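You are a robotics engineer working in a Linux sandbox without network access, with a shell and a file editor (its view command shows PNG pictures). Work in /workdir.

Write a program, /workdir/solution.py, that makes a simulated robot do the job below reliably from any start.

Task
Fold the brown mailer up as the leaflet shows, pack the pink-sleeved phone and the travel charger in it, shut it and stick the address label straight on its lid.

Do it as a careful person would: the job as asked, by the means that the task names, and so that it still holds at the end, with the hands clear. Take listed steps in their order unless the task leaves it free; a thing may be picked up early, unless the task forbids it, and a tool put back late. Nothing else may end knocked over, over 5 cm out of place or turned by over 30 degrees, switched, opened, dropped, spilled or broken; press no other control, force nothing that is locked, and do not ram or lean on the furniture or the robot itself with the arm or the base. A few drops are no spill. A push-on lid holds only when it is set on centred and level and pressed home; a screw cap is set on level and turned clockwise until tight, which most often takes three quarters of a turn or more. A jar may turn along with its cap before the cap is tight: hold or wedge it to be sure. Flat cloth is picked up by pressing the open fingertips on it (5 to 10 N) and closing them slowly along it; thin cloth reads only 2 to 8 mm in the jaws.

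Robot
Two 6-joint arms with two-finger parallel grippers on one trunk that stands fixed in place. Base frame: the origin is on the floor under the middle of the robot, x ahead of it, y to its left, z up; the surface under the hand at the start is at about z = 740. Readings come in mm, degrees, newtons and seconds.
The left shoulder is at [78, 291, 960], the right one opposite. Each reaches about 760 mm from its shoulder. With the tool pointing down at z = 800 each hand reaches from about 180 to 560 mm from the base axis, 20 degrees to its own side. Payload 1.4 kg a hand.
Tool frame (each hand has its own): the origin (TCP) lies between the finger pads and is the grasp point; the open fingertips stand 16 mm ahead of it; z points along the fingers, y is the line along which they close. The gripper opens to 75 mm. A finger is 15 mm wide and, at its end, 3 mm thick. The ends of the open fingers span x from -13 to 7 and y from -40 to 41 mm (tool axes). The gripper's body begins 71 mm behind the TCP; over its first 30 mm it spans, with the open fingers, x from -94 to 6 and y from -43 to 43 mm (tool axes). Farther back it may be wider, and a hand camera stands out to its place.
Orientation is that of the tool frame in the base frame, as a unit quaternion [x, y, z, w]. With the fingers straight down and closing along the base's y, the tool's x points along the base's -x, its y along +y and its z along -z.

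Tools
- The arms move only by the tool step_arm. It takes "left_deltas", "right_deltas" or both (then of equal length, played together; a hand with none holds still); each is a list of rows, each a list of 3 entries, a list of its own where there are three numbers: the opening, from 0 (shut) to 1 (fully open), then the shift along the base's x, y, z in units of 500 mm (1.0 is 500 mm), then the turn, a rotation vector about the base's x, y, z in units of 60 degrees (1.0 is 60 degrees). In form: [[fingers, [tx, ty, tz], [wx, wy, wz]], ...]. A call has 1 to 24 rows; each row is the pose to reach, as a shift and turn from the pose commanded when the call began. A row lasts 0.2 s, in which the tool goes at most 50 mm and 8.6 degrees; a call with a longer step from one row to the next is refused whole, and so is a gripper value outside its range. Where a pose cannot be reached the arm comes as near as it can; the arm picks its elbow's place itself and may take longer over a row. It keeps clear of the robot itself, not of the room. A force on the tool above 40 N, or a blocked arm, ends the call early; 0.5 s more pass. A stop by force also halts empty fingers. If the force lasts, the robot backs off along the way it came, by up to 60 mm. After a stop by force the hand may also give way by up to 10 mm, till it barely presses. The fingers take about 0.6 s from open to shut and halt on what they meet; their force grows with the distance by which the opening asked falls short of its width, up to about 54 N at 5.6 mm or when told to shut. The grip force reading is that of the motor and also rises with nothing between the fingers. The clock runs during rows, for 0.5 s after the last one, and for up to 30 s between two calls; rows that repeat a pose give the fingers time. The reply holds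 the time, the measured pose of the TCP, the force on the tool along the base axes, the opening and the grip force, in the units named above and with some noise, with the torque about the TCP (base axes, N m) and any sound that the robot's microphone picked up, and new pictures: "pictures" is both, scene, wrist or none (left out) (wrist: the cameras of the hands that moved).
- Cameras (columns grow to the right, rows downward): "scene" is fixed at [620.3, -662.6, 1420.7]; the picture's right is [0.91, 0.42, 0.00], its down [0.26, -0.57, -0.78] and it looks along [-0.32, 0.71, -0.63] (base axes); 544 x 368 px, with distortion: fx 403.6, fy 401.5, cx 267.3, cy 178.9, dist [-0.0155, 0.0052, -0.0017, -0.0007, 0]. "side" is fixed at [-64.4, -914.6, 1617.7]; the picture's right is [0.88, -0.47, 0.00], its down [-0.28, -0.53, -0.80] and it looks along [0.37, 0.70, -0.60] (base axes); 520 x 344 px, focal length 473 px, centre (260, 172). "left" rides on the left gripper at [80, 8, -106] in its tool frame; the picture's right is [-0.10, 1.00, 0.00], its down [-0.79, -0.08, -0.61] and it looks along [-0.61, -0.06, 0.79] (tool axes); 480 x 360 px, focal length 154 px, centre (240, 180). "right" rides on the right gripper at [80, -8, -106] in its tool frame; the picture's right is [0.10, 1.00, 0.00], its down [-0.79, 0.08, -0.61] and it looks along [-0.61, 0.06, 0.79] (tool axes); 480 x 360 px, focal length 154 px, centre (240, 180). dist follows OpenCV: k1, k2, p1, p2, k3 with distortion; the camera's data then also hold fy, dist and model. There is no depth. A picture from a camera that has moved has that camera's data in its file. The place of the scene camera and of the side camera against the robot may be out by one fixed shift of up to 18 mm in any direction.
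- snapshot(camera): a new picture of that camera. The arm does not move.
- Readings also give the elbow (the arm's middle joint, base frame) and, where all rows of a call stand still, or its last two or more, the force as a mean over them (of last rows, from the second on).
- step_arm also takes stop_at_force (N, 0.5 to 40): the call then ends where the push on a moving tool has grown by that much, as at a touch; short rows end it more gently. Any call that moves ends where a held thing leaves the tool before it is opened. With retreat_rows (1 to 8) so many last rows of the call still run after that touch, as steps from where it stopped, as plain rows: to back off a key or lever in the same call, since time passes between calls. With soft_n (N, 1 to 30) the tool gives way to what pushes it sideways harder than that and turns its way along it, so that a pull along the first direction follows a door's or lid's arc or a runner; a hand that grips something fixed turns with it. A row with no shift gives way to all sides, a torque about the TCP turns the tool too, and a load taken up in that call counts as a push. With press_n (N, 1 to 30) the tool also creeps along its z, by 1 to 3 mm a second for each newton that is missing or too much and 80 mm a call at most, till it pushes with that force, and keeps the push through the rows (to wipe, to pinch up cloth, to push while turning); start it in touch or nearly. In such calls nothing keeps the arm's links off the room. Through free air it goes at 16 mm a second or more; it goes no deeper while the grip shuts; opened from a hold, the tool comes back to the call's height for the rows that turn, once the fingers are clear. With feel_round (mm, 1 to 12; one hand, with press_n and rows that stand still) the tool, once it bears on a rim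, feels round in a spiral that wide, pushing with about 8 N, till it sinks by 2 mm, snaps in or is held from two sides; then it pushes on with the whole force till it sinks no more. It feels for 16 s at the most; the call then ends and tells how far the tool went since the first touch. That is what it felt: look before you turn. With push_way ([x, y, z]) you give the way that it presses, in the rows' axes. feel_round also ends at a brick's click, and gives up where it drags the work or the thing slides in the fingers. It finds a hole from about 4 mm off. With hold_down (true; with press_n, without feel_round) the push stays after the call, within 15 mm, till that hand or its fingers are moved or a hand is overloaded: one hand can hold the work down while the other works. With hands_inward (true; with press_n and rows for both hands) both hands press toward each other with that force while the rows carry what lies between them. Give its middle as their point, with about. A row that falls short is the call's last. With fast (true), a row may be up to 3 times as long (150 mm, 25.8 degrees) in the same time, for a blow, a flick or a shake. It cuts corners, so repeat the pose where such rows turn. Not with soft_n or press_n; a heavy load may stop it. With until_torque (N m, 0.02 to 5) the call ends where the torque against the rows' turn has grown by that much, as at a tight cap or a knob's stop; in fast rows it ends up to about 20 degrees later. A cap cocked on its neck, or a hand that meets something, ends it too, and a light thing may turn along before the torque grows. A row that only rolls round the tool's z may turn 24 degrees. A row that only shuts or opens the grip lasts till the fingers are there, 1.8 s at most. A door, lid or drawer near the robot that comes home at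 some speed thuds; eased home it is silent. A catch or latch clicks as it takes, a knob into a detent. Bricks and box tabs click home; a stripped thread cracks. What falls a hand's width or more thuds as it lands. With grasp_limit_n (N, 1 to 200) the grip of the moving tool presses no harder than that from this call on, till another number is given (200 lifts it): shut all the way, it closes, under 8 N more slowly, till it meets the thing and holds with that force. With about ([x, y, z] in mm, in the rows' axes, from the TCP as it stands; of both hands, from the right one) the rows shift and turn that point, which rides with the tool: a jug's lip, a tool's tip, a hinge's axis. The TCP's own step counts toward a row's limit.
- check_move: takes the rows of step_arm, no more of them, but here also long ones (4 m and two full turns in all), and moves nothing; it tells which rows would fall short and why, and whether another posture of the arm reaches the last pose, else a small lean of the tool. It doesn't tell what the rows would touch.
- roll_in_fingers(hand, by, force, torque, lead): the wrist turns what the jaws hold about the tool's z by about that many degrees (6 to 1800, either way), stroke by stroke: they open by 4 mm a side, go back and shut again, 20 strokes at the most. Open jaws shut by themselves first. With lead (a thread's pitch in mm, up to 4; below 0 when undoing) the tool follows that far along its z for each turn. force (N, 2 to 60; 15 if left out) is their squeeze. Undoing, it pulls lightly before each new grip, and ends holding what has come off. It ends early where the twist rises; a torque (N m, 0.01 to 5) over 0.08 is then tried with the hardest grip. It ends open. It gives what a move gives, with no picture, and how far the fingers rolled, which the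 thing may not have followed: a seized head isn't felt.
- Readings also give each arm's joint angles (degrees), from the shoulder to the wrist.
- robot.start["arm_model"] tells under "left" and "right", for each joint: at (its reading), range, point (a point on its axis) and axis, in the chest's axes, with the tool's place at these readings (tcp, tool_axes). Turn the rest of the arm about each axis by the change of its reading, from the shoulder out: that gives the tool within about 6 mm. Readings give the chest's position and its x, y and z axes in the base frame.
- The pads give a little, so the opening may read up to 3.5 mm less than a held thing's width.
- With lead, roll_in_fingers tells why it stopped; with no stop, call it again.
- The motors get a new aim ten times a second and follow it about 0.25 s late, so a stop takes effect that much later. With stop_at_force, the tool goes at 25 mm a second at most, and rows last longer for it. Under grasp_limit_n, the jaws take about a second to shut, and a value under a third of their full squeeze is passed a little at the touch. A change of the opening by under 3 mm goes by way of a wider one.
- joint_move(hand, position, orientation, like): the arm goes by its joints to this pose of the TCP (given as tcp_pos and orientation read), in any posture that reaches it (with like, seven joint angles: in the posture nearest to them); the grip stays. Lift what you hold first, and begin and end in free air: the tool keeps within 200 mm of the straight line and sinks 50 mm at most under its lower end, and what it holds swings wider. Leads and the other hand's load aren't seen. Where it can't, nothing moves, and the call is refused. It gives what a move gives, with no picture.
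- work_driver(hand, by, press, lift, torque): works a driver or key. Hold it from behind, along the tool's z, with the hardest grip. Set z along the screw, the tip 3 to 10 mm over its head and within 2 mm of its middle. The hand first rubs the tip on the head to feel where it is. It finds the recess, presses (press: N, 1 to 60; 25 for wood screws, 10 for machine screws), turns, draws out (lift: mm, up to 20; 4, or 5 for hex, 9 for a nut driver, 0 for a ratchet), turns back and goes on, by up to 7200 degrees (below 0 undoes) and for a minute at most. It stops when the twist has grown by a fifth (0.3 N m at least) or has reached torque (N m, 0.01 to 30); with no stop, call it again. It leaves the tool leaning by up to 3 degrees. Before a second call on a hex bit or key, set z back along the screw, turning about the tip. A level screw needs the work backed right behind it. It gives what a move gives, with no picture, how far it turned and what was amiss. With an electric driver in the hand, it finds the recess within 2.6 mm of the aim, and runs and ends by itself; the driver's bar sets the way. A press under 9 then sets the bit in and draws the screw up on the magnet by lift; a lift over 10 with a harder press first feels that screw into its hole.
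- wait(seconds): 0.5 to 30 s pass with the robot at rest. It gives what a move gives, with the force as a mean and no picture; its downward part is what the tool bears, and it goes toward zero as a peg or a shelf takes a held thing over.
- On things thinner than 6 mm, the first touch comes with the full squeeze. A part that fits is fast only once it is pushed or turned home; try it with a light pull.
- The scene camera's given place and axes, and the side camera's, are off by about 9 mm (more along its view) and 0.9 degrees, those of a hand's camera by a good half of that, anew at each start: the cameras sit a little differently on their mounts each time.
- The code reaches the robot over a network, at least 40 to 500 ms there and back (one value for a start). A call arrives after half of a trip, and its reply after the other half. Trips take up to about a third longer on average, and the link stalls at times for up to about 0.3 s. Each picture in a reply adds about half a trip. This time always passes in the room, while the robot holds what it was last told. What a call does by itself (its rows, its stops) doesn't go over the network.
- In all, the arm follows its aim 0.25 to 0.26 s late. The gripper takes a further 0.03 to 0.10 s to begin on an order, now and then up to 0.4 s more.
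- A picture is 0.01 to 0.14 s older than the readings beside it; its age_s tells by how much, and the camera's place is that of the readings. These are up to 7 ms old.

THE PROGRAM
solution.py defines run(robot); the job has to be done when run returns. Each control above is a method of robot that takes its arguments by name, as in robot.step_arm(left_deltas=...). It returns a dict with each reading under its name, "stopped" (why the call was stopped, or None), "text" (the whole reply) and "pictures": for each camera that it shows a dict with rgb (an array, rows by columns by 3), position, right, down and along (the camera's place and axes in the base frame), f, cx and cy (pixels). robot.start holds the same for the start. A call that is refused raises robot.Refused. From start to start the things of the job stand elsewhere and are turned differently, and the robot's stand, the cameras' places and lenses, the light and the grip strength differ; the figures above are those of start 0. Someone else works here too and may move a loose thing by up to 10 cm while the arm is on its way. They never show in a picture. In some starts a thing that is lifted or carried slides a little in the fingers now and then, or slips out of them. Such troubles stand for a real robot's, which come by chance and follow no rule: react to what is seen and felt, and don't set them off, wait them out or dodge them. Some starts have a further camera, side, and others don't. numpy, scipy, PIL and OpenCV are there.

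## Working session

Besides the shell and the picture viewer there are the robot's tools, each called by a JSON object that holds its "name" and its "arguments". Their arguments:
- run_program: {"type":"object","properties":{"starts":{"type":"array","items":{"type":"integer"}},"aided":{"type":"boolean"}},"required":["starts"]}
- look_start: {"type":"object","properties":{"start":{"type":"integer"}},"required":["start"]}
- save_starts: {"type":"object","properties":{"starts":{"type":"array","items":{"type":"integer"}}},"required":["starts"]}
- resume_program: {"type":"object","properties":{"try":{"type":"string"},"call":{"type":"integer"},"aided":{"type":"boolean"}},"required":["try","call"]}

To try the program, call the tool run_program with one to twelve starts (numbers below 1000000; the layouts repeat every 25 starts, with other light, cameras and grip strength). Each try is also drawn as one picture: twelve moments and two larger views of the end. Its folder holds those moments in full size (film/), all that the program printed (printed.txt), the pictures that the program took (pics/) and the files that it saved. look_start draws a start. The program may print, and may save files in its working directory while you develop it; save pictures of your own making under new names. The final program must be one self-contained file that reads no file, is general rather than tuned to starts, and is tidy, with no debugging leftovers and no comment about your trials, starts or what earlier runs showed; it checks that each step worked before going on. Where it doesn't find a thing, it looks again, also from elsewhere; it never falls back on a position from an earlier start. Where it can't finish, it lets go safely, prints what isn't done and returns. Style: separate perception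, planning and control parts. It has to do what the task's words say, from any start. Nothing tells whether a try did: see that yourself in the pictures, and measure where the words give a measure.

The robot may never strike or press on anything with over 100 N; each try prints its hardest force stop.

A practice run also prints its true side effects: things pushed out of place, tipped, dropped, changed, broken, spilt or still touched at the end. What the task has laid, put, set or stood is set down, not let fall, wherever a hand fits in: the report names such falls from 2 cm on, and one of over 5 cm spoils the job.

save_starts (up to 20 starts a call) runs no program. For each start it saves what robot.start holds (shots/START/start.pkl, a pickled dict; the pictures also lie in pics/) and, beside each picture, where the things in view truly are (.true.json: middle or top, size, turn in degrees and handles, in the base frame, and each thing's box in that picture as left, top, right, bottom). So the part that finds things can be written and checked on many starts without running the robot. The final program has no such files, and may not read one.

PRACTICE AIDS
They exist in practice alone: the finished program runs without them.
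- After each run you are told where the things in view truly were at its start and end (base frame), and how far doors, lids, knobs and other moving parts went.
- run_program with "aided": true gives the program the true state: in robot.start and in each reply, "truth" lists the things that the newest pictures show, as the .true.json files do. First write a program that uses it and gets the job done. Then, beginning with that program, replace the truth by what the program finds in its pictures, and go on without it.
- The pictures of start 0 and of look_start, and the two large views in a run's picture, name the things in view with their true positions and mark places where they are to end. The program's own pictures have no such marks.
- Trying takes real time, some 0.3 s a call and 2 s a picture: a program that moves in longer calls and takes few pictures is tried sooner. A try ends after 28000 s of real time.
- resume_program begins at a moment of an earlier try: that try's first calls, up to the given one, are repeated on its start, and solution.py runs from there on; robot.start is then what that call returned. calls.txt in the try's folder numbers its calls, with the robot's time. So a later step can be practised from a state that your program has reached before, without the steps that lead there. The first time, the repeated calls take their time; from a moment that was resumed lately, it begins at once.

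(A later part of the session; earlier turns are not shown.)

```bash
cd /workdir; cat src/00_head.py src/10_model.py src/30_arm.py
```

```text
"""Fold a roll-end mailer, pack a phone and a charger in it, shut it and label it.

Parts: geometry, models of the things, perception, arm control, planning, the job's steps.
Units are mm and degrees. Poses are 4x4 matrices. The mailer's own frame has its origin on the
table under the middle of the base, u toward its right side wall, v toward the lid, z up.
"""
import re
from collections import namedtuple
from contextlib import contextmanager, suppress
from itertools import chain

import cv2
import numpy as np
from scipy.optimize import least_squares
from scipy.spatial.transform import Rotation

# ============================================================================ geometry

TABLE_Z = 740.0
STAND_FRONT = 175.0         # the robot's own stand reaches this far ahead
HANDS = ("left", "right")
SIDE_HAND = {-1: "left", 1: "right"}


def sind(a):
    return np.sin(np.radians(a))


def cosd(a):
    return np.cos(np.radians(a))


def wrap(angle, period=360.0):
    return (angle + period / 2) % period - period / 2


def unit(v):
    v = np.asarray(v, float)
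    return v / np.maximum(np.linalg.norm(v, axis=-1, keepdims=True), 1e-12)


def turn(vector):
    """Pose that turns by a rotation vector."""
    pose = np.eye(4)
    pose[:3, :3] = cv2.Rodrigues(np.radians(np.asarray(vector, float)))[0]
    return pose


def turn_of(pose):
    return np.degrees(cv2.Rodrigues(np.ascontiguousarray(pose[:3, :3]))[0][:, 0])


def rx(a):
    return turn((a, 0, 0))


def ry(a):
    return turn((0, a, 0))


def rz(a):
    return turn((0, 0, a))


def shift(x, y, z):
    pose = np.eye(4)
    pose[:3, 3] = x, y, z
    return pose


def inv(pose):
    out = np.eye(4)
    out[:3, :3] = pose[:3, :3].T
    out[:3, 3] = -pose[:3, :3].T @ pose[:3, 3]
    return out


def apply(pose, points):
    return np.asarray(points, float) @ pose[:3, :3].T + pose[:3, 3]


def on_table(x, y, yaw):
    return shift(x, y, TABLE_Z) @ rz(yaw)


def yaw_of(pose):
    return np.degrees(np.arctan2(pose[1, 0], pose[0, 0]))


def rectangle(length, width, x=0.0, y=0.0):
    return np.array([(-1, -1, 0), (1, -1, 0), (1, 1, 0), (-1, 1, 0)]) * (length / 2, width / 2, 0) + (x, y, 0)


def nudge(error, about):
    """Pose change made of a shift error[:3] and a turn error[3:] about a point."""
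    return shift(*(about + error[:3])) @ turn(error[3:]) @ shift(*-about)


# ============================================================================ models of the things

CARD = 3.0
HALF_U, HALF_V = 98.2, 56.5
WALL, WALL_TOP, INNER = 58.1, 6.8, 56.5
EAR_U, WING_U = 94.8, 87.0
LID, TUCK = 109.6, 53.0
LID_TOP = 61.5              # height of the shut mailer
LABEL_U = 20.0              # the leaflet shows the label this far right of the lid's middle


class Panel:
    """One panel. In its frame x runs along its crease, y away from it, z out of its inner face."""

    def __init__(self, parent, origin, direction, outline, holes=()):
        self.parent = parent
        self.mount = shift(*origin, 0) @ rz(direction)
        outline = np.array(outline, float)
        if cv2.contourArea(outline.astype(np.float32), True) < 0:
            outline = outline[::-1]
        self.outline = np.c_[outline, np.zeros(len(outline))]
        self.hull = cv2.convexHull(outline.astype(np.float32))[:, 0].astype(float)
        self.holes = [np.c_[h, np.zeros(len(h))] for h in holes]
        points, normals = [], []
        for ring in [self.outline] + self.holes:
            for a, b in zip(ring, np.roll(ring, -1, axis=0)):
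                count = int(np.linalg.norm(b - a) / 5)
                for k in range(count):
                    points.append(a + (b - a) * (k + 1) / (count + 1))
                    normals.append(unit((b[1] - a[1], a[0] - b[0], 0)))
        self.points, self.normals = np.array(points), np.array(normals)

    def covers(self, points):
        edges, rays = np.roll(self.hull, -1, axis=0) - self.hull, points[:, None, :2] - self.hull
        return (edges[:, 0] * rays[..., 1] > edges[:, 1] * rays[..., 0]).all(1)


def mirrored(half):
    return list(half) + [(-x, y) for x, y in half[::-1]]


def build_panels():
    ear = [(3, 0), (4, 49), (7, 52), (39, 52), (54, 28), (56, 0)]
    wing = [(3.5, 0), (8, 12), (17, 24), (31, 36), (50, 48), (86, 48), (103.5, 0)]
    inner = [(55, 0), (51, INNER), (41, INNER), (39, INNER + 2.5), (21, INNER + 2.5), (19, INNER)]
    notch = [(11, WALL), (9.5, WALL - 5.5), (5.5, WALL - 9.5), (0.1, WALL - 11)]
    tuck = [(82, 0), (82, 33), (79.3, 43), (72, 50.3), (62, TUCK)]
    slots = [[(u - 2.3, v - 12), (u - 2.3, v + 12), (u + 2.3, v + 12), (u + 2.3, v - 12)]
             for u in (-91.4, 91.4) for v in (-30, 30)]
    panels = {
        "base": Panel(None, (0, 0), 0, mirrored([(HALF_U, -HALF_V), (HALF_U, HALF_V)]), slots),
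        "front": Panel("base", (0, -HALF_V), 180, mirrored([(EAR_U, 0), (EAR_U, WALL)] + notch)),
        "back": Panel("base", (0, HALF_V), 0, mirrored([(EAR_U, 0), (EAR_U, WALL)])),
        "lid": Panel("back", (0, WALL), 0, mirrored([(WING_U, 0), (WING_U, LID)])),
        "tuck": Panel("lid", (0, LID), 0, mirrored(tuck)),
    }
    for side in (-1, 1):
        def flap(parent, along, reach, outline):
            return Panel(parent, (along * reach, 0), -90 * along, [(-along * x, y) for x, y in outline])
        panels["front_ear", side] = flap("front", -side, EAR_U, ear)
        panels["back_ear", side] = flap("back", side, EAR_U, ear)
        panels["wing", side] = flap("lid", side, WING_U, wing)
        panels["outer", side] = Panel("base", (side * HALF_U, 0), -90 * side, mirrored([(58, 0), (58, WALL)]))
        panels["top", side] = Panel(("outer", side), (0, WALL), 0, mirrored([(55, 0), (55, WALL_TOP)]))
        panels["inner", side] = Panel(("top", side), (0, WALL_TOP), 0, mirrored(inner))
    return panels


PANELS = build_panels()


class Mailer:
    """Where the mailer lies (x, y, yaw) and how far each crease is folded."""

    def __init__(self, place, folds=None):
        self.place = np.array(place, float)
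        self.folds = {name: 0.0 for name in PANELS if name != "base"}
        self.folds.update(folds or {})

    def copy(self, folds=None):
        return Mailer(self.place, {**self.folds, **(folds or {})})

    @property
    def pose(self):
        return on_table(*self.place)

    def frames(self, base=None):
        """Pose of each panel, with the mailer's own frame at `base`."""
        frames = {"base": (self.pose if base is None else base) @ shift(0, 0, CARD / 2)}
        for name, angle in self.folds.items():
            frames[name] = frames[PANELS[name].parent] @ PANELS[name].mount @ rx(angle)
        return frames

    def outlines(self, base=None):
        return [apply(frame, PANELS[name].outline) for name, frame in self.frames(base).items()]


FLAT_BLANK = Mailer((0, 0, 0)).outlines(np.eye(4))

Kind = namedtuple("Kind", "name size foot colour")
PHONE = Kind("phone", (132, 57, 17), 0, "pink")
CHARGER = Kind("charger", (56, 38, 19), 0, "white")
LABEL = Kind("label", (60, 80, 0), 75, "white")
FEEDER_SIZE, FEEDER_BEHIND = (120, 118, 75), 43.0       # its middle lies this far behind the label's


class Thing:
    """A box-shaped thing that lies level at (x, y, yaw), with its underside `foot` above the table."""

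    def __init__(self, kind, place, foot=None):
        self.kind, self.place, self.folds = kind, np.array(place, float), {}
        self.foot = kind.foot if foot is None else foot

    def copy(self):
        return Thing(self.kind, self.place, self.foot)

    @property
    def pose(self):
        return on_table(*self.place) @ shift(0, 0, self.foot)

    def frames(self):
        return {"body": self.pose}

    def outline(self, margin=0.0):
        return apply(self.pose, rectangle(self.kind.size[0] + 2 * margin, self.kind.size[1] + 2 * margin))




# ============================================================================ arm control

JOINTS = [0, 1, 3, 4, 5, 6]                                     # the third reading is a fixed joint
COMPLIANCE = np.array([0.72, 0.72, 0.72, 5.4, 5.4, 5.4])        # motor control, degrees per N m
FLEX = np.array([0.05, 0.05, 0.05, 0.75, 0.75, 0.75])           # beyond the motor, degrees per N m
SAG = np.array([0.0, 0.13, 0.05, 0.9, 0.85, 0.0])               # the same under the gripper's own weight
FRICTION = np.array([0.18, 0.45, 0.42, 0.28, 0.3, 0.3])         # degrees by which a joint trails
TIP = shift(4.5, 0, 17.5)                                       # between the fingertips, in the tool frame
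OPEN = 75.0
FAST, BRISK, SLOW = 40.0, 15.0, 5.0                             # mm per row

Stop = namedtuple("Stop", "pose gap step push", defaults=(None, FAST, (0, 0, 0)))
Stop.__doc__ = "A fingertip pose to reach, the opening, the pace, and the force (N) to exert there."


class Trouble(Exception):
    """A step did not go as planned."""


class OutOfReach(Trouble):
    """A hand could not get to a pose."""


def raised(stop, height):
    return stop._replace(pose=shift(0, 0, height) @ stop.pose)


def backed(stop, distance):
    """The stop moved back along the fingers."""
    return stop._replace(pose=stop.pose @ shift(0, 0, -distance))


def blend(a, b, share):
    pose = turn(share * turn_of(b @ inv(a))) @ a
    pose[:3, 3] = a[:3, 3] + share * (b[:3, 3] - a[:3, 3])
    return pose


def difference(a, b):
    """Shift and turn that lead from pose b to pose a."""
    return np.concatenate([a[:3, 3] - b[:3, 3], turn_of(a @ inv(b))])


class Arm:
    """Kinematics of one arm, both as its motors read them and as calibrated."""

    SLACK = np.array([3.0] * 6 + [20, 20, 6, 0.4, 1.2, 1.5] + [5, 5, 6, 0.5, 0.4, 0.4])

    def __init__(self, hand, start):
        model = start["arm_model"][hand]
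        chest = shift(*start["chest position"])
        chest[:3, :3] = Rotation.from_matrix(np.transpose(start["chest axes"])).as_matrix()
        self.hand = hand
        self.zero = np.array(model["at"])[JOINTS]
        self.limits = np.array(model["range"])[JOINTS].T
        self.points = apply(chest, np.array(model["point"])[JOINTS])
        self.axes = unit(np.array(model["axis"])[JOINTS]) @ chest[:3, :3].T
        self.tool = shift(*model["tcp"])
        self.tool[:3, :3] = Rotation.from_matrix(np.transpose(model["tool_axes"])).as_matrix()
        self.tool = chest @ self.tool
        self.set_errors(np.zeros(18))

    def set_errors(self, errors):
        """Joint offsets, the error of the arm's foot and that of the camera's mount."""
        self.errors = errors
        self.foot = nudge(errors[6:12], self.points[0])
        self.mount = nudge(errors[12:], np.zeros(3))

    def chain(self, q):
        """Tool pose as read, with each joint's place and axis."""
        pose, points, axes = np.eye(4), np.empty((6, 3)), np.empty((6, 3))
        for k in range(6):
            points[k], axes[k] = pose[:3, :3] @ self.points[k] + pose[:3, 3], pose[:3, :3] @ self.axes[k]
            step = turn(self.axes[k] * (q[k] - self.zero[k]))
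            step[:3, 3] = self.points[k] - step[:3, :3] @ self.points[k]
            pose = pose @ step
        return pose @ self.tool, points, axes

    def levers(self, q):
        """Joint torques (N m) per newton on the fingertip, one row for each joint."""
        pose, points, axes = self.chain(q)
        return np.cross(axes, (pose @ TIP)[:3, 3] - points) / 1000

    def tip(self, q, load=0.0):
        """True fingertip pose at these motor angles, with `load` as outer torques on the joints."""
        pose, points, axes = self.chain(q)
        weight = np.cross(axes, apply(pose, (0, 0, -80)) - points)[:, 2] * -0.008
        return self.foot @ self.chain(q + self.errors[:6] + SAG * weight + FLEX * load)[0] @ TIP

    def camera(self, q, read, load=0.0):
        """True pose of the hand's camera, given its pose as read."""
        return self.tip(q, load) @ inv(self.chain(q)[0] @ TIP) @ read @ self.mount

    def solve(self, goal, q, forward=None):
        """Motor angles near q that give this fingertip pose, and how far they miss it."""
        forward = forward or self.tip
        for _ in range(25):
            miss = difference(goal, forward(q))
            if np.abs(miss).max() < 0.05:
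                break
            pose, points, axes = self.chain(q)
            slope = np.vstack([np.radians(np.cross(axes, (pose @ TIP)[:3, 3] - points)).T, axes.T])
            change = np.linalg.solve(slope.T @ slope + 0.002 * np.eye(6), slope.T @ miss)
            q = np.clip(q + change * min(1, 30 / np.abs(change).max()), *self.limits)
        return q, np.abs(miss).max()

    def reach(self, goal, q):
        """Like solve, but with the wrist free to turn the other way round."""
        seeds = [q] + [np.r_[q[:3], 30, 90, roll] for roll in (-90, 0, 90)]
        for seed in seeds:
            found, miss = self.solve(goal, seed)
            if miss < 1:
                break
        return found, miss

    def calibrate(self, sightings, fingertips):
        """Fit the errors to camera poses found in pictures and to the fingertips seen in them.

        A sighting is (motor angles, camera pose as read, view with the pose found, its covariance).
        """
        q, read, view, _ = sightings[0]
        nominal = inv(self.chain(q)[0]) @ read
        floor = np.diag([0.6 ** 2] * 3 + [0.2 ** 2] * 3)
        weights = [np.linalg.cholesky(np.linalg.inv(cover + floor)).T for *_, cover in sightings]

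        def misses(errors):
            self.set_errors(errors)
            out = []
            for (q, read, view, _), weight in zip(sightings, weights):
                change = view.pose @ inv(self.camera(q, read))
                out.append(weight @ np.concatenate([apply(change, view.pivot) - view.pivot, turn_of(change)]))
            return np.array(out)

        def residuals(errors):
            seen = misses(errors).ravel()
            tips = (view.project(SEEN_FINGERTIPS, nominal @ self.mount) - fingertips) / 0.5
            return np.concatenate([seen, tips.ravel(), errors / self.SLACK])

        errors = self.errors
        for loss in ("soft_l1", "cauchy"):
            errors = least_squares(residuals, errors, loss=loss, f_scale=2.0, x_scale=self.SLACK, ftol=1e-4).x
        return np.sqrt(np.mean(misses(errors) ** 2, axis=1))


class Hand:
    """What one arm was told and what it reads."""

    def __init__(self, name, start):
        self.name, self.arm = name, Arm(name, start)
        self.read(start)
        self.opening = self.gap
        self.forget_aim()

    def read(self, reply):
        pose = shift(*reply[f"{self.name}_tcp_pos"])
        pose[:3, :3] = Rotation.from_quat(reply[f"{self.name}_orientation"]).as_matrix()
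        q = np.array(reply[f"{self.name}_joint angles"])[JOINTS]
        self.q = self.arm.solve(pose @ TIP, q, lambda a: self.arm.chain(a)[0] @ TIP)[0]
        self.gap = reply[f"{self.name}_finger_gap"]

    def forget_aim(self):
        """Take the motors' aim to be where they stand, which is only roughly so."""
        self.aim, self.plan, self.lead, self.trim = self.q.copy(), self.q.copy(), np.zeros(6), np.zeros(6)
        self.goal, self.push, self.astray = self.arm.tip(self.q), np.zeros(3), True

    @property
    def load(self):
        """Outer torques on the joints."""
        return (self.q - self.aim + FRICTION * self.lead + self.trim) / COMPLIANCE

    @property
    def pose(self):
        return self.arm.tip(self.q, self.load)

    @property
    def place(self):
        return self.pose[:3, 3]

    @property
    def lag(self):
        return np.linalg.norm(self.place - self.goal[:3, 3])

    @property
    def force(self):
        """Force that the fingertip exerts, from how far the joints trail their aim."""
        weight = COMPLIANCE / FRICTION
        return -np.linalg.lstsq(self.arm.levers(self.q) * weight[:, None], self.load * weight, rcond=None)[0]

    def rows(self, stops):
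        """Aims and openings, row by row, that lead through these stops."""
        rows, goal, push, plan, lead, opening = [], self.goal, self.push, self.plan, self.lead, self.opening
        if any(stop.step >= FAST for stop in stops):
            self.trim = np.zeros(6)
        for stop in stops:
            way = difference(stop.pose, goal)
            travel = np.linalg.norm(way[:3]) + 4 * np.linalg.norm(stop.push - push)
            count = int(max(1, np.ceil(travel / stop.step), np.ceil(np.linalg.norm(way[3:]) / 7)))
            for share in np.arange(1, count + 1) / count:
                force = push + share * (stop.push - push)
                torque = self.arm.levers(plan) @ force
                q, miss = self.arm.solve(blend(goal, stop.pose, share), plan, lambda a: self.arm.tip(a, -torque))
                if miss > 3:
                    raise Trouble(f"the {self.name} hand cannot reach {np.round(stop.pose[:3, 3])}")
                lead, plan = np.clip(lead + (q - plan) / 0.1, -1, 1), q
                aim = np.clip(q + FRICTION * lead + self.trim + COMPLIANCE * torque, *self.arm.limits)
                gap = opening if stop.gap is None else opening + share * (stop.gap - opening)
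                strain = np.linalg.norm(difference(self.arm.chain(aim)[0], self.arm.chain(q)[0])[:3])
                straining = strain > 75 and np.linalg.norm(stop.push) > np.linalg.norm(push)
                rows += self.bridge(rows[-1][0] if rows else self.aim, aim, gap, SLOW if straining else 48)
            goal, push, opening = stop.pose, np.array(stop.push, float), rows[-1][1]
        return rows, (goal, push, plan, lead)

    def bridge(self, last, aim, gap, stride):
        """Rows that lead from one aim to the next in steps that the robot accepts."""
        leap = difference(self.arm.chain(aim)[0], self.arm.chain(last)[0])
        parts = int(max(np.linalg.norm(leap[:3]) / stride, np.linalg.norm(leap[3:]) / 8.3)) + 1
        return [(last + (aim - last) * (k + 1) / parts, gap) for k in range(parts)]

    def resume(self, rows):
        """Rows that take up these again after a halt, which put the motors' aim where they stand."""
        self.aim, self.astray = self.q.copy(), True
        return self.bridge(self.aim, *rows[0], SLOW) + rows[1:]

    def deltas(self, rows):
        start = self.arm.chain(self.aim)[0]
        ways = [difference(self.arm.chain(aim)[0], start) for aim, _ in rows]
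        return [[float(np.clip(gap / OPEN, 0, 1)), (way[:3] / 500).tolist(), (way[3:] / 60).tolist()]
                for way, (_, gap) in zip(ways, rows)]


class Rig:
    """Both hands and the cameras."""

    def __init__(self, robot):
        self.robot = robot
        self.hands = {name: Hand(name, robot.start) for name in HANDS}
        self.heard = ""

    def __getitem__(self, name):
        return self.hands[name]

    def _take(self, reply):
        for hand in self.hands.values():
            hand.read(reply)
        self.heard += reply["text"]
        return reply

    def move(self, paths, carrying=False):
        """Lead each hand named in `paths` through its stop or list of stops."""
        plans = {name: self[name].rows([s] if isinstance(s, Stop) else s) for name, s in paths.items()}
        tracks = {name: rows for name, (rows, _) in plans.items()}
        while tracks:
            tracks = self._play(tracks, carrying)
        for name, (_, end) in plans.items():
            hand = self[name]
            hand.goal, hand.push, hand.plan, hand.lead = end

    def _play(self, tracks, carrying):
        """Run as many rows as one call takes and return the rest.

        Both arms halt when something leaves the fingers. That is trouble only while carrying.
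        """
        count = min(24, max(map(len, tracks.values())))
        part = {name: (rows + rows[-1:] * count)[:count] for name, rows in tracks.items()}
        try:
            reply = self._take(self.robot.step_arm(**{f"{name}_deltas": self[name].deltas(rows) for name, rows in part.items()}))
        except self.robot.Refused as refusal:
            raise Trouble(f"a move was refused: {refusal}") from refusal
        for name, rows in part.items():
            self[name].aim, self[name].opening = rows[-1]
        lost = re.search(r"row (\d+).*held thing left", reply["text"])
        if lost and not carrying:
            rest = {name: rows[int(lost.group(1)):] or rows[-1:] for name, rows in tracks.items()}
            return {name: hand.resume(rest.get(name, [(hand.aim, hand.opening)])) for name, hand in self.hands.items()}
        if reply["stopped"] or "short" in reply["text"] or "reach" in reply["text"]:
            for name in HANDS if reply["stopped"] else part:
                self[name].forget_aim()
            raise Trouble(reply["stopped"]) if reply["stopped"] else OutOfReach("a hand fell short of its goal")
        return {name: rows[count:] for name, rows in tracks.items() if rows[count:]}

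    def anchor(self, name):
        """In free air: give the motors an aim that is known exactly."""
        hand = self[name]
        pose = hand.arm.chain(hand.q)[0]
        with suppress(self.robot.Refused):
            reply = self.robot.joint_move(hand=name, position=pose[:3, 3].tolist(),
                                          orientation=Rotation.from_matrix(pose[:3, :3]).as_quat().tolist())
            hand.forget_aim()
            hand.astray = False
            self._take(reply)

    def settle(self, *names, within=1.2):
        """In free air: make up for what the joints' friction left undone."""
        for _ in range(3):
            off = [self[name] for name in names if self[name].lag > within]
            for hand in off:
                short = hand.plan - hand.q
                onward = (hand.aim - hand.q) * np.sign(short) > 0.6 * FRICTION
                needed = np.abs(short) > 0.06
                hand.trim = np.where(needed, np.where(onward, hand.trim + short, 0), hand.trim)
                hand.lead = np.where(needed & ~onward, np.sign(short), hand.lead)
            if off:
                self.move({hand.name: Stop(hand.goal, step=SLOW) for hand in off})

    def look(self, name):
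        """A new picture of one camera, or None if the robot has no such camera."""
        try:
            picture = self.robot.snapshot(camera=name)["pictures"][name]
        except self.robot.Refused:
            return None
        view = View(name, picture)
        if name in HANDS:
            hand = self[name]
            view.read, view.q = view.pose, hand.q
            view.pose = hand.arm.camera(hand.q, view.read, hand.load)
            view.pivot, view.slack = hand.place, np.array([1.2] * 3 + [0.3] * 3)
        return view
```

```bash
cd /workdir; cat src/40_plan.py src/45_route.py; cat src/dev.py
```

```text
# ============================================================================ planning

UPRIGHT = np.array([[0, -1, 0, 0], [-1, 0, 0, 0], [0, 0, -1, 0], [0, 0, 0, 1.0]])
FINGER = 4.0                # half the thickness of the shut fingertips
FACING_ROBOT = -90.0        # the mailer's yaw with its front wall toward the robot
CARRY_HEIGHT = 95.0         # of the fingertips, to take a thing over the walls
SHOULDERS = np.array([(78, 291), (78, -291)])


def stance(side, u, v, z, heading=0.0, pitch=0.0, roll=0.0, finger=0.0):
    """Fingertip pose in the mailer's frame, given as for its right side and mirrored for the left.

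    Upright, the fingers point down and close along u, with the camera toward the front. Roll leans
    the hand outward, pitch leans it to the front, heading turns it so that it looks inward.
    The point given lies `finger` mm from the middle toward the outer finger.
    """
    return (shift(side * u, v, z) @ rz(side * heading) @ rx(pitch) @ ry(side * roll)
            @ shift(-side * finger, 0, 0) @ UPRIGHT)


def label_stance(v, z, gap, lean, heading, pitch):
    """Fingertip pose that leans toward -v and has the tip of its lower finger at (v, z)."""
    return shift(0, v, z) @ rx(lean) @ shift(0, gap / 2, 0) @ stance(1, 0, 0, 0, heading, pitch)


LABEL_TURNS = [(25, 90, 0), (20, 90, 0), (25, -90, 0), (16, 90, 0), (25, -90, -15), (16, -90, -15)]


def turns_of(pose):
    """Heading, pitch and roll (see stance) of a hand turned this way from upright."""
    return Rotation.from_matrix(pose[:3, :3]).as_euler("ZXY", degrees=True)


LOOKOUTS = [(340, 210, 14), (420, 320, 14), (300, 340, 0), (470, 170, 20)]      # x, distance to the side, pitch
CALIBRATION_STANCES = [        # u, v, z, heading, pitch, roll
    (170, 20, 90, 10, -5, 45), (90, 70, 60, -10, -10, 40), (30, -10, 80, 0, 20, 5), (70, -60, 60, 55, 15, 10),
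    (120, -20, 70, 85, -15, -10), (100, -90, 70, 35, 20, 35), (130, -40, 120, -15, 10, 0),
]


def work_line(feeder):
    """The y at which the mailer is folded: in the middle, but with room for a hand between it and the feeder."""
    return max(-10.0, apply(feeder, rectangle(*FEEDER_SIZE[:2]))[:, 1].max() + 300)


class Swing:
    """A spot on a panel's outer face (right side of the mailer) as one crease is folded."""

    def __init__(self, panel, x, y, crease, folds=None):
        self.panel, self.spot, self.crease, self.folds = panel, shift(x, y, -CARD / 2), crease, folds or {}

    def frame(self, angle):
        """The spot's frame: y points away from the panel's crease, z the way that it folds."""
        return Mailer((0, 0, 0), {**self.folds, self.crease: angle}).frames(np.eye(4))[self.panel] @ self.spot

    def point(self, angle, out=0.0, behind=0.0):
        return apply(self.frame(angle), (0, out, -behind))

    def behind(self, angle, turns, depth, clear=0.0):
        """Where the shut fingertips are when they reach `depth` past this spot of an edge and bear on the panel."""
        frame, axis = self.frame(angle), -stance(1, 0, 0, 0, *turns)[:3, 2]
        normal = frame[:3, 2]
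        axis = unit(axis - min(0, axis @ normal) * normal)
        return frame[:3, 3] - depth * axis - (FINGER + clear) * unit(normal - (normal @ axis) * axis)

    def force(self, angle, inward, onward):
        return self.frame(angle)[:3, :3] @ (0, -inward, onward)


def rest_angle(fold):
    """Where a crease springs back to after it was folded this far."""
    return max(0.0, 0.56 * (fold - 8))


def sweep(start, end, step=10.0):
    return np.linspace(start, end, int(np.ceil(abs(end - start) / step)) + 1)


SIDE_CREASES = ("outer", "top", "inner")


def side_folds(total):
    """The three creases of a side wall once its inner panel has turned by `total` in all."""
    return np.clip(total - np.array([0, 90, 180]), 0, 90)


def inner_spot(x, y, folds):
    """A spot on the right inner wall, with the side's three creases folded this far."""
    return Swing(("inner", 1), x, y, ("outer", 1), {(name, 1): fold for name, fold in zip(SIDE_CREASES, folds)})


def span_to_wall(tip, outer, roll):
    """The opening at which the outer finger meets the right outer wall while the inner one has its tip here."""
    face = np.outer(np.linspace(0, WALL, 30), (cosd(outer), sind(outer))) + (HALF_U + 2, CARD / 2) - tip[::2]
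    across, along = (face @ [[cosd(roll), sind(roll)], [-sind(roll), cosd(roll)]]).T
    return across[along >= min(0, along[-1])].max()


TUCK_SPOT = 36.0            # how far from its crease the fingertip bears on the tuck flap
LID_MOMENT, TUCK_MOMENT = 200.0, 185.0      # N mm at which these creases give way


def tuck_force(lid, tuck, lid_share, tuck_share):
    """Force along and onto the tuck flap that bends the lid's crease and its own by these shares of their strength."""
    onto = tuck_share * TUCK_MOMENT / TUCK_SPOT
    along = (lid_share * LID_MOMENT - onto * (TUCK_SPOT + LID * cosd(tuck))) / (LID * sind(tuck))
    return np.array([0, np.clip(along, -0.6 * onto, 0.6 * onto), onto])


BLANK_MIDDLE = np.array([0.0, 53.0, 0.0])       # the flat blank turns in the least room about this point
SEATS = np.array([(152, -63, 1, -1), (152, 63, 1, 1), (105, 119, 1, 0.35), (87.5, 224, 0.8, 0.6), (0, -109, 0, -1)])
SEAT_PAIRS = [(0, 1), (0, 2), (0, 3), (1, 4), (2, 4), (3, 4)]


def seat_pose(side, place, seat, out=0.0):
    """Pose of the shut fingertips on the table in a corner of the blank, or this far out of it."""
    x, y, _ = apply(on_table(*place), (*(seat[:2] + out * unit(seat[2:])), 0))
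    return on_table(x, y, FACING_ROBOT) @ stance(side, 0, 0, 0, -48, 8)


class Slide:
    """A way for the flat blank, in small stages, past all that must stay put and within both hands' reach.

    The hands lead the blank in a cage: one fingertip in each of two opposite corners of its outline.
    """

    CAGES = [(SEATS[a] * (s, 1, s, 1), SEATS[b] * (-s, 1, -s, 1))[::order]
             for a, b in SEAT_PAIRS for s in (-1, 1) for order in (-1, 1)]

    def __init__(self, table, start, goal):
        self.danger = ramp(table.room, 30, 0) ** 2
        self.within = [(np.linalg.norm(GRID - shoulder, axis=-1) < 494) & (GRID[..., 0] > max(table.edge + 15, 295))
                       for shoulder in SHOULDERS]
        short = wrap(goal[2] - start[2])
        angles = [short] + [short - np.copysign(360, short)] * int(abs(short) > 130)
        self.places = min((self._way(start, goal, angle) for angle in angles), key=lambda way: way[0])[1]

    def _fits(self, cage, yaw):
        """Where the blank's middle may lie for the hands to reach this cage."""
        tips = [apply(rz(yaw), (*seat[:2], 0) - BLANK_MIDDLE)[:2] for seat in cage]
        left, right = (np.roll(area, -np.round(tip / CELL).astype(int), (0, 1)) for area, tip in zip(self.within, tips))
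        return left & right & (tips[0][1] - tips[1][1] > 170)

    def _way(self, start, goal, angle):
        first, last = (cells(apply(on_table(*place), BLANK_MIDDLE)) for place in (start, goal))
        aside = np.sum(((GRID - GRID[tuple(last)] + (12, 0)) / (70, 200)) ** 2, axis=-1)
        steps = np.array([(i, j) for i in range(-5, 6) for j in range(-5, 6)])
        yaws = start[2] + np.linspace(0, angle, int(max(abs(angle) / 10, np.abs(first - last).max() / 4)) + 2)
        costs = [np.full(aside.shape, 1e6)]
        costs[0][tuple(first)] = 0
        for before, yaw in zip(yaws, yaws[1:]):
            held = np.any([self._fits(cage, before) & self._fits(cage, yaw) for cage in self.CAGES], axis=0)
            risk = cv2.filter2D(self.danger, -1, stencil([o - BLANK_MIDDLE for o in FLAT_BLANK], yaw))
            costs.append(cv2.erode(costs[-1], np.ones((11, 11))) + 1 + aside + 3000 * risk
                         + 10 * cv2.blur(1.0 - held, (7, 7)))
        way = [last]
        for cost in costs[-2::-1]:
            way.append(min(way[-1] + steps, key=lambda cell: cost[tuple(cell)] + 0.004 * np.sum((cell - way[-1]) ** 2)))
        places = [(*(GRID[tuple(cell)] - apply(rz(yaw), BLANK_MIDDLE)[:2]), yaw) for cell, yaw in zip(way[::-1], yaws)]
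        return costs[-1][tuple(last)], np.array([start] + places[1:-1] + [(*goal[:2], yaws[-1])])

    def swept(self, margin):
        """The cells that the blank or a fingertip comes near."""
        tips = [seat_pose(1, place, seat * (side, 1, side, 1), 6) for place in self.places for seat in SEATS for side in (-1, 1)]
        return (footprint([outline for place in self.places for outline in Mailer(place).outlines()], margin)
                | footprint([apply(tip, rectangle(4, 4)) for tip in tips], margin + 24))

    def first_stroke(self):
        """The cage in which the blank gets farthest, and the places that it passes."""
        def stages(cage):
            fits = [self._fits(cage, p[2])[tuple(cells(apply(on_table(*p), BLANK_MIDDLE)))] for p in self.places]
            return (fits + [False]).index(False)

        cage = max(self.CAGES, key=stages)
        return cage, self.places[:stages(cage)]


def stations(table, feeder):
    """The mailer's place for each part of the work: where the hands reach it and have room."""
    line = work_line(feeder)
    x = next((x for x in (400, 392, 385) if table.room[paint(Mailer((x, line, -80)).outlines()) > 0].min() > 12), 378)
    y = max(min(line, 45), line - 53)
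    return {"front": (max(x, table.edge + 78), line, -80), "back": (min(x, 388), line, -100),
            "ears": (400 - max(0, y - 50) / 15, y, -90 + np.clip((y - 45) / 8, 0, 9)), "sides": (400, line, -90),
            "packing": (400, 20, -65), "lid": (404, 20, -90)}


def grasps(kind, leans=((5, 0),)):
    """Fingertip poses, in a thing's own frame, that take it across its width from either end."""
    return [rz(end) @ stance(-1, 0, 0, kind.size[2] - 11, 90, pitch, roll) for pitch, roll in leans for end in (0, 180)]


LEANS = sorted(((pitch, roll) for pitch in (5, 20, 35, 50) for roll in (0, -12, 12, -24, 24)), key=lambda l: l[0] + 3 * abs(l[1]))


def parking_places(table, taken, thing):
    """Places clear of the `taken` cells where the left hand can leave a thing, the handiest first."""
    free = ((table.room > 16) & (GRID[..., 0] > table.edge + 12) & ~taken).astype(np.float32)
    span = np.linalg.norm(GRID - SHOULDERS[0], axis=-1)
    cost = np.abs(span - 350) + 0.3 * np.abs(GRID[..., 1] - thing.place[1]) + 2 * np.maximum(90 - table.room, 0)
    places = []
    for yaw in range(-180, 0, 15):
        crowded = 1 - cv2.filter2D(free, -1, stencil([rectangle(thing.kind.size[0] + 8, 84)], yaw))
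        total = cost + 5000 * crowded + 1e4 * (GRID[..., 1] < 100)
        places.append((total.min() + abs(yaw + 135) / 3, (*GRID[np.unravel_index(total.argmin(), total.shape)], yaw)))
    return [place for _, place in sorted(places)]


def footprint(polygons, margin):
    return cv2.distanceTransform((paint(polygons) == 0).astype(np.uint8), cv2.DIST_L2, 5) * CELL <= margin


FINGER_BALLS = np.array([(-2, 5, 5), (-8, 20, 10), (-10, 40, 13), (-32, 43, 13),       # x, height above the tip, radius
                         (-8, 66, 16), (-34, 66, 16), (-60, 66, 16), (-86, 68, 16)], float)
WRIST_BALLS = np.array([(x, y, -102, 25) for x in (-80, -48, -16) for y in (-22, 22)]
                       + [(-48.5, 0, -140, 34), (-48.5, 0, -184, 34), (40, 0, -135, 12), (83, 0, -135, 18)])
MARGIN = 18.0


def balls(arm, q, gap):
    """Centres and radii of balls that cover the gripper, its camera, the wrist and the forearm."""
    read, joints, _ = arm.chain(q)
    tip = arm.tip(q)
    joints = apply(tip @ inv(read @ TIP), joints)
    x, height, radius = FINGER_BALLS.T
    local = np.vstack([np.c_[x, s * (gap / 2 + 0.6 * radius), -height, radius] for s in (-1, 1)] + [WRIST_BALLS])
    hub = apply(tip, (-48.5, 0, -184))
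    links = [hub + d * unit(joints[4] - hub) for d in (45, 72)] + list(np.linspace(joints[3], joints[2], 6)[:4])
    return np.vstack([apply(tip, local[:, :3]), links]), np.r_[local[:, 3], [34] * len(links)]


class Slab:
    """An obstacle: a convex outline in the x-y plane of a frame, with a thickness."""

    def __init__(self, frame, outline, thickness):
        self.into, self.half = inv(frame), thickness / 2
        self.corners = cv2.convexHull(np.array(outline, np.float32)[:, :2].copy())[:, 0].astype(float)
        self.edges = np.roll(self.corners, -1, axis=0) - self.corners

    def distance(self, points):
        local = apply(self.into, points)
        rays = local[:, None, :2] - self.corners
        share = np.clip(np.sum(rays * self.edges, -1) / np.sum(self.edges ** 2, -1), 0, 1)
        across = np.linalg.norm(rays - share[..., None] * self.edges, axis=-1).min(1)
        inside = (self.edges[:, 0] * rays[..., 1] >= self.edges[:, 1] * rays[..., 0]).all(1)
        above = np.abs(local[:, 2]) - self.half
        return np.where(inside, np.maximum(above, -across), np.hypot(across, np.maximum(above, 0)))


def block(pose, length, width, height):
    """A box that stands on the plane of this pose."""
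    return Slab(pose @ shift(0, 0, height / 2), rectangle(length, width), height)


ROBOT_STAND = block(shift(0, 0, 0), 2 * STAND_FRONT, 1000, 850)


class Router:
    """Finds one hand a way through free air, as straight pieces in the space of its joints."""

    DETOURS = [(0, 0, 0), (0, 0, 45), (0, -45, 20), (60, 0, 20), (50, -60, 40), (0, -100, 40), (110, -70, 30), (60, -140, 50)]

    def __init__(self, hand, other, slabs, gap, axes):
        self.offsets = np.array(self.DETOURS) @ axes.T
        self.hand, self.arm, self.slabs, self.gap = hand, hand.arm, slabs + [ROBOT_STAND], gap
        self.other = balls(other.arm, other.q, other.gap)

    def clearance(self, q):
        centres, radii = balls(self.arm, q, self.gap)
        gaps = [slab.distance(centres) for slab in self.slabs] + [centres[:, 2] - TABLE_Z - 20]
        gaps.append((np.linalg.norm(centres[:, None] - self.other[0], axis=-1) - self.other[1]).min(1) - 10)
        return float(np.min(np.array(gaps) - radii))

    def samples(self, a, b):
        way = difference(self.arm.tip(b), self.arm.tip(a))
        return np.linspace(a, b, int(max(np.linalg.norm(way[:3]) / 18, np.abs(b - a).max() / 5)) + 2)

    def detours(self, q):
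        """Joint angles that put the hand a little above, before or beside where it is at q."""
        found = [self.arm.solve(shift(*offset) @ self.arm.tip(q), q) for offset in self.offsets]
        return [q for q, miss in found if miss < 15]

    def route(self, goal):
        """Poses that lead to the goal, keeping MARGIN clear or no less than at either end."""
        start = self.hand.plan
        end, miss = self.arm.reach(goal, start)
        if miss > 3:
            raise Trouble(f"the {self.hand.name} hand cannot reach {np.round(goal[:3, 3])}")
        ends = [(q, self.clearance(q)) for q in (start, end)]
        known = {}

        def lack(a, b):
            key = (a.tobytes(), b.tobytes())
            if key not in known:
                known[key] = max(min([MARGIN] + [room - 2 + 0.8 * np.abs(q - at).max() for at, room in ends])
                                 - self.clearance(q) for q in self.samples(a, b))
            return known[key]

        ways = [(start, a, b, end) for a in self.detours(start) for b in self.detours(end)]
        ways.sort(key=lambda way: np.linalg.norm(np.diff(way, axis=0)[:, :5], axis=1).sum())
        best, least = ways[0], np.inf
        for way in ways:
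            worst = max(lack(*way[:2]), lack(*way[2:]))
            worst = max(worst, lack(*way[1:3])) if worst < least else worst
            if worst < least:
                best, least = way, worst
            if least <= 0:
                break
        self.lack = least #dev
        poses = []
        for a, b in zip(best, best[1:]):
            if np.abs(b - a).max() > 0.5:
                poses += [self.arm.tip(q) for q in self.samples(a, b)[::-2][::-1] if np.abs(q - a).max() > 0.1]
        return poses[:-1] + [goal]


import pickle, base64, zlib, time
np.set_printoptions(precision=1,suppress=True,linewidth=200)
QUIET=()
import builtins,sys as _sys
def print(*a,**k):
    if 'DRY' in globals(): return builtins.print(*a)
    with open('log.txt','a') as f: builtins.print(*a,file=f)
    if str(a[0]).startswith(('trying','Traceback','calls','could not','done')): builtins.print(' '.join(map(str,a))[-330:])
class Spy:
    def __init__(s,robot):
        s.r=robot;s.start=robot.start;s.Refused=robot.Refused;s.log=[];s.truth={};s.n=N0;s.tag='';s.rig=None;s.shown={};s.all=False;s.note('start',{},robot.start)
    def note(s,f,k,o):
        for t in (o.get('truth') or []): s.truth[t['name']]=t;t['n']=s.n
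        s.log.append(dict(f=f,n=s.n,tag=s.tag,o=o))
    def __getattr__(s,f):
        def call(**k):
            s.n+=1;o=getattr(s.r,f)(**k);s.note(f,k,o)
            extra=[l for l in o['text'].split('\n') if l and not l.startswith(('stops so','t:','left_','right_','chest','left joints','right joints','truth','picture'))]
            if extra and f!='snapshot': print('  #%d'%s.n,f,' / '.join(extra)[:220])
            return o
        return call
    def box(s):
        b=s.truth['brown mailer'];return [*b['centre'][:2],b['yaw']]
    def angles(s):
        sh=lambda n:''.join(w[0] for w in n.split()[2:]) if n!='brown mailer lid' else 'lid'
        b=s.truth.get('brown mailer',{})
        w='%.0f,%.0f,%.0f %.0f t%s '%(*b['centre'],b['yaw'],b.get('tilt'));old=s.shown.get('box');s.shown['box']=w
        return (w if w!=old else '')+' '.join('%s=%.0f'%(sh(n),t['now']) for n,t in s.truth.items() if 'now' in t and t.get('n')==s.n and (s.all and abs(t['now'])>2 or abs(t['now']-s.shown.get(n,0))>1.5) and not s.shown.update({n:t['now']}))
def checkpoint(job,name):
    r=job.rig.robot;job.rig.robot=None;job.rig.heard=''
    def plain(x):
        if isinstance(x,Kind): return ('@K',x.name)
        if isinstance(x,dict): return {plain(k):plain(v) for k,v in x.items()}
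        if isinstance(x,Table): return ('@','Table',dict(x.__dict__,room=np.minimum(x.room,255).astype(np.uint8)))
        if type(x).__module__==Rig.__module__ and hasattr(x,'__dict__') and not isinstance(x,tuple): return ('@',type(x).__name__,plain(x.__dict__))
        return x
    pickle.dump(dict(n=r.n,job=plain(job),truth=r.truth),open(f'cp_{name}.pkl','wb'));job.rig.robot=r
    print('CP',name,r.n)
def restore(spy,state=None):
    def build(x):
        if isinstance(x,dict): return {build(k):build(v) for k,v in x.items()}
        if isinstance(x,tuple) and len(x)==2 and isinstance(x[0],str) and x[0]=='@K': return globals()[x[1].upper()]
        if isinstance(x,tuple) and len(x)==3 and isinstance(x[0],str) and x[0]=='@':
            o=object.__new__(globals()[x[1]]);o.__dict__.update(build(x[2]));return o
        return x
    d=pickle.loads(state or zlib.decompress(base64.b64decode(STATE)));job=build(d['job']);job.rig.robot=spy;spy.truth=d['truth']
    for h in job.rig.hands.values(): h.astray=True
    if getattr(job,'table',None): job.table.room=job.table.room.astype(np.float32)
    if not hasattr(job,'feeder'): t=spy.truth['label feeder'];job.feeder=on_table(*t['centre'][:2],t['yaw']);job.things={};job.table=None
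    return job
def tell(job,tag,*names,pic=None):
    r=job.rig.robot;r.tag=tag
    if QUIET and tag not in QUIET: return
    r.all=bool(pic)
    if pic: [r.snapshot(camera=c) for c in pic.split()]
    B=inv(job.mailer.pose);s=tag
    for h in names:
        H=job.rig[h];s+=f' {h[0]}{apply(B,H.place)} e{B[:3,:3]@(H.place-H.goal[:3,3])} F{B[:3,:3]@H.force} g{H.gap:.0f}'
    x=''
    for sd in ('left','right'):
        o,p,q=[r.truth.get(f'brown mailer {sd} {n}',{}).get('now',0) for n in ('outer wall','wall top','inner wall')]
        if o+p+q>230 and names and names[0]==sd and tag in ('squeezed','eased','open','p5','p18'): x+=' TAB u%.2f z%.2f'%(98.2+58.1*cosd(o)+6.8*cosd(o+p)+59*cosd(o+p+q),1.5+58.1*sind(o)+6.8*sind(o+p)+59*sind(o+p+q))
    print(' '.join(s.replace('[ ','[').split()),'|',r.angles()+x)
    r.log[-1]['tips']={h:(job.rig[h].pose,job.rig[h].gap) for h in HANDS}
NAMES={'front':'front wall','back':'back wall','lid':'lid','tuck':'tuck flap'}
for sd,w in SIDE_HAND.items(): NAMES.update({('front_ear',sd):w+' front ear',('back_ear',sd):w+' back ear',('wing',sd):w+' lid wing',('outer',sd):w+' outer wall',('top',sd):w+' wall top',('inner',sd):w+' inner wall'})
def tell_fit(job,fit):
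    r=job.rig.robot;m=fit.model;s='FIT#%d %s in%d sh%.2f fo%.2f '%(r.n,m.place,fit.inliers,fit.share,fit.found);r.log[-1]['fit']=(m.place.copy(),dict(m.folds),job.mailer.place.copy(),dict(job.mailer.folds))
    if r.truth: s+='d%s '%(m.place-r.box())
    for k,a in m.folds.items():
        t=r.truth.get('brown mailer '+NAMES[k],{}).get('now',a)
        if abs(a-t)>4 or abs(a-job.mailer.folds[k])>7: s+='%s=%.0f(%.0f) '%(''.join(w[0] for w in NAMES[k].split()),a,t)
    print(' '.join(s.split()))
def steps(job,first,last=99):
    for k,(name,step) in enumerate(Job.STEPS):
        if first<=k<=last: print('==',name,'t=%.0f'%(time.time()-T0));ok=any(job.attempt(name,step) for _ in range(2));assert ok;checkpoint(job,str(k))
T0=time.time()
def cheat(job):
    job.mailer.place[:]=job.rig.robot.box()
def sync(job,*hands):
    if 'DRY' in globals(): return
    for h in hands or HANDS: job.rig.anchor(h)
    job.rig.robot.snapshot(camera='scene');cheat(job)
def run(robot):
    global STATE,N0
    if STATES: q=np.r_[np.array(robot.start['left_joint angles'])[JOINTS],np.array(robot.start['right_joint angles'])[JOINTS]];STATE,N0,_=min(STATES,key=lambda s:np.abs(q-s[2]).sum())
    spy=Spy(robot);t=time.time()
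    try: experiment(restore(spy) if STATE else Job(spy),spy)
    except Exception:
        import traceback;e=_sys.exc_info();print('Traceback',*[f'{f.name}:{f.lineno}' for f in traceback.extract_tb(e[2])],repr(e[1]))
    pickle.dump(spy.log,open('log.pkl','wb'));print('calls',spy.n,'real %.0f'%(time.time()-t))
```

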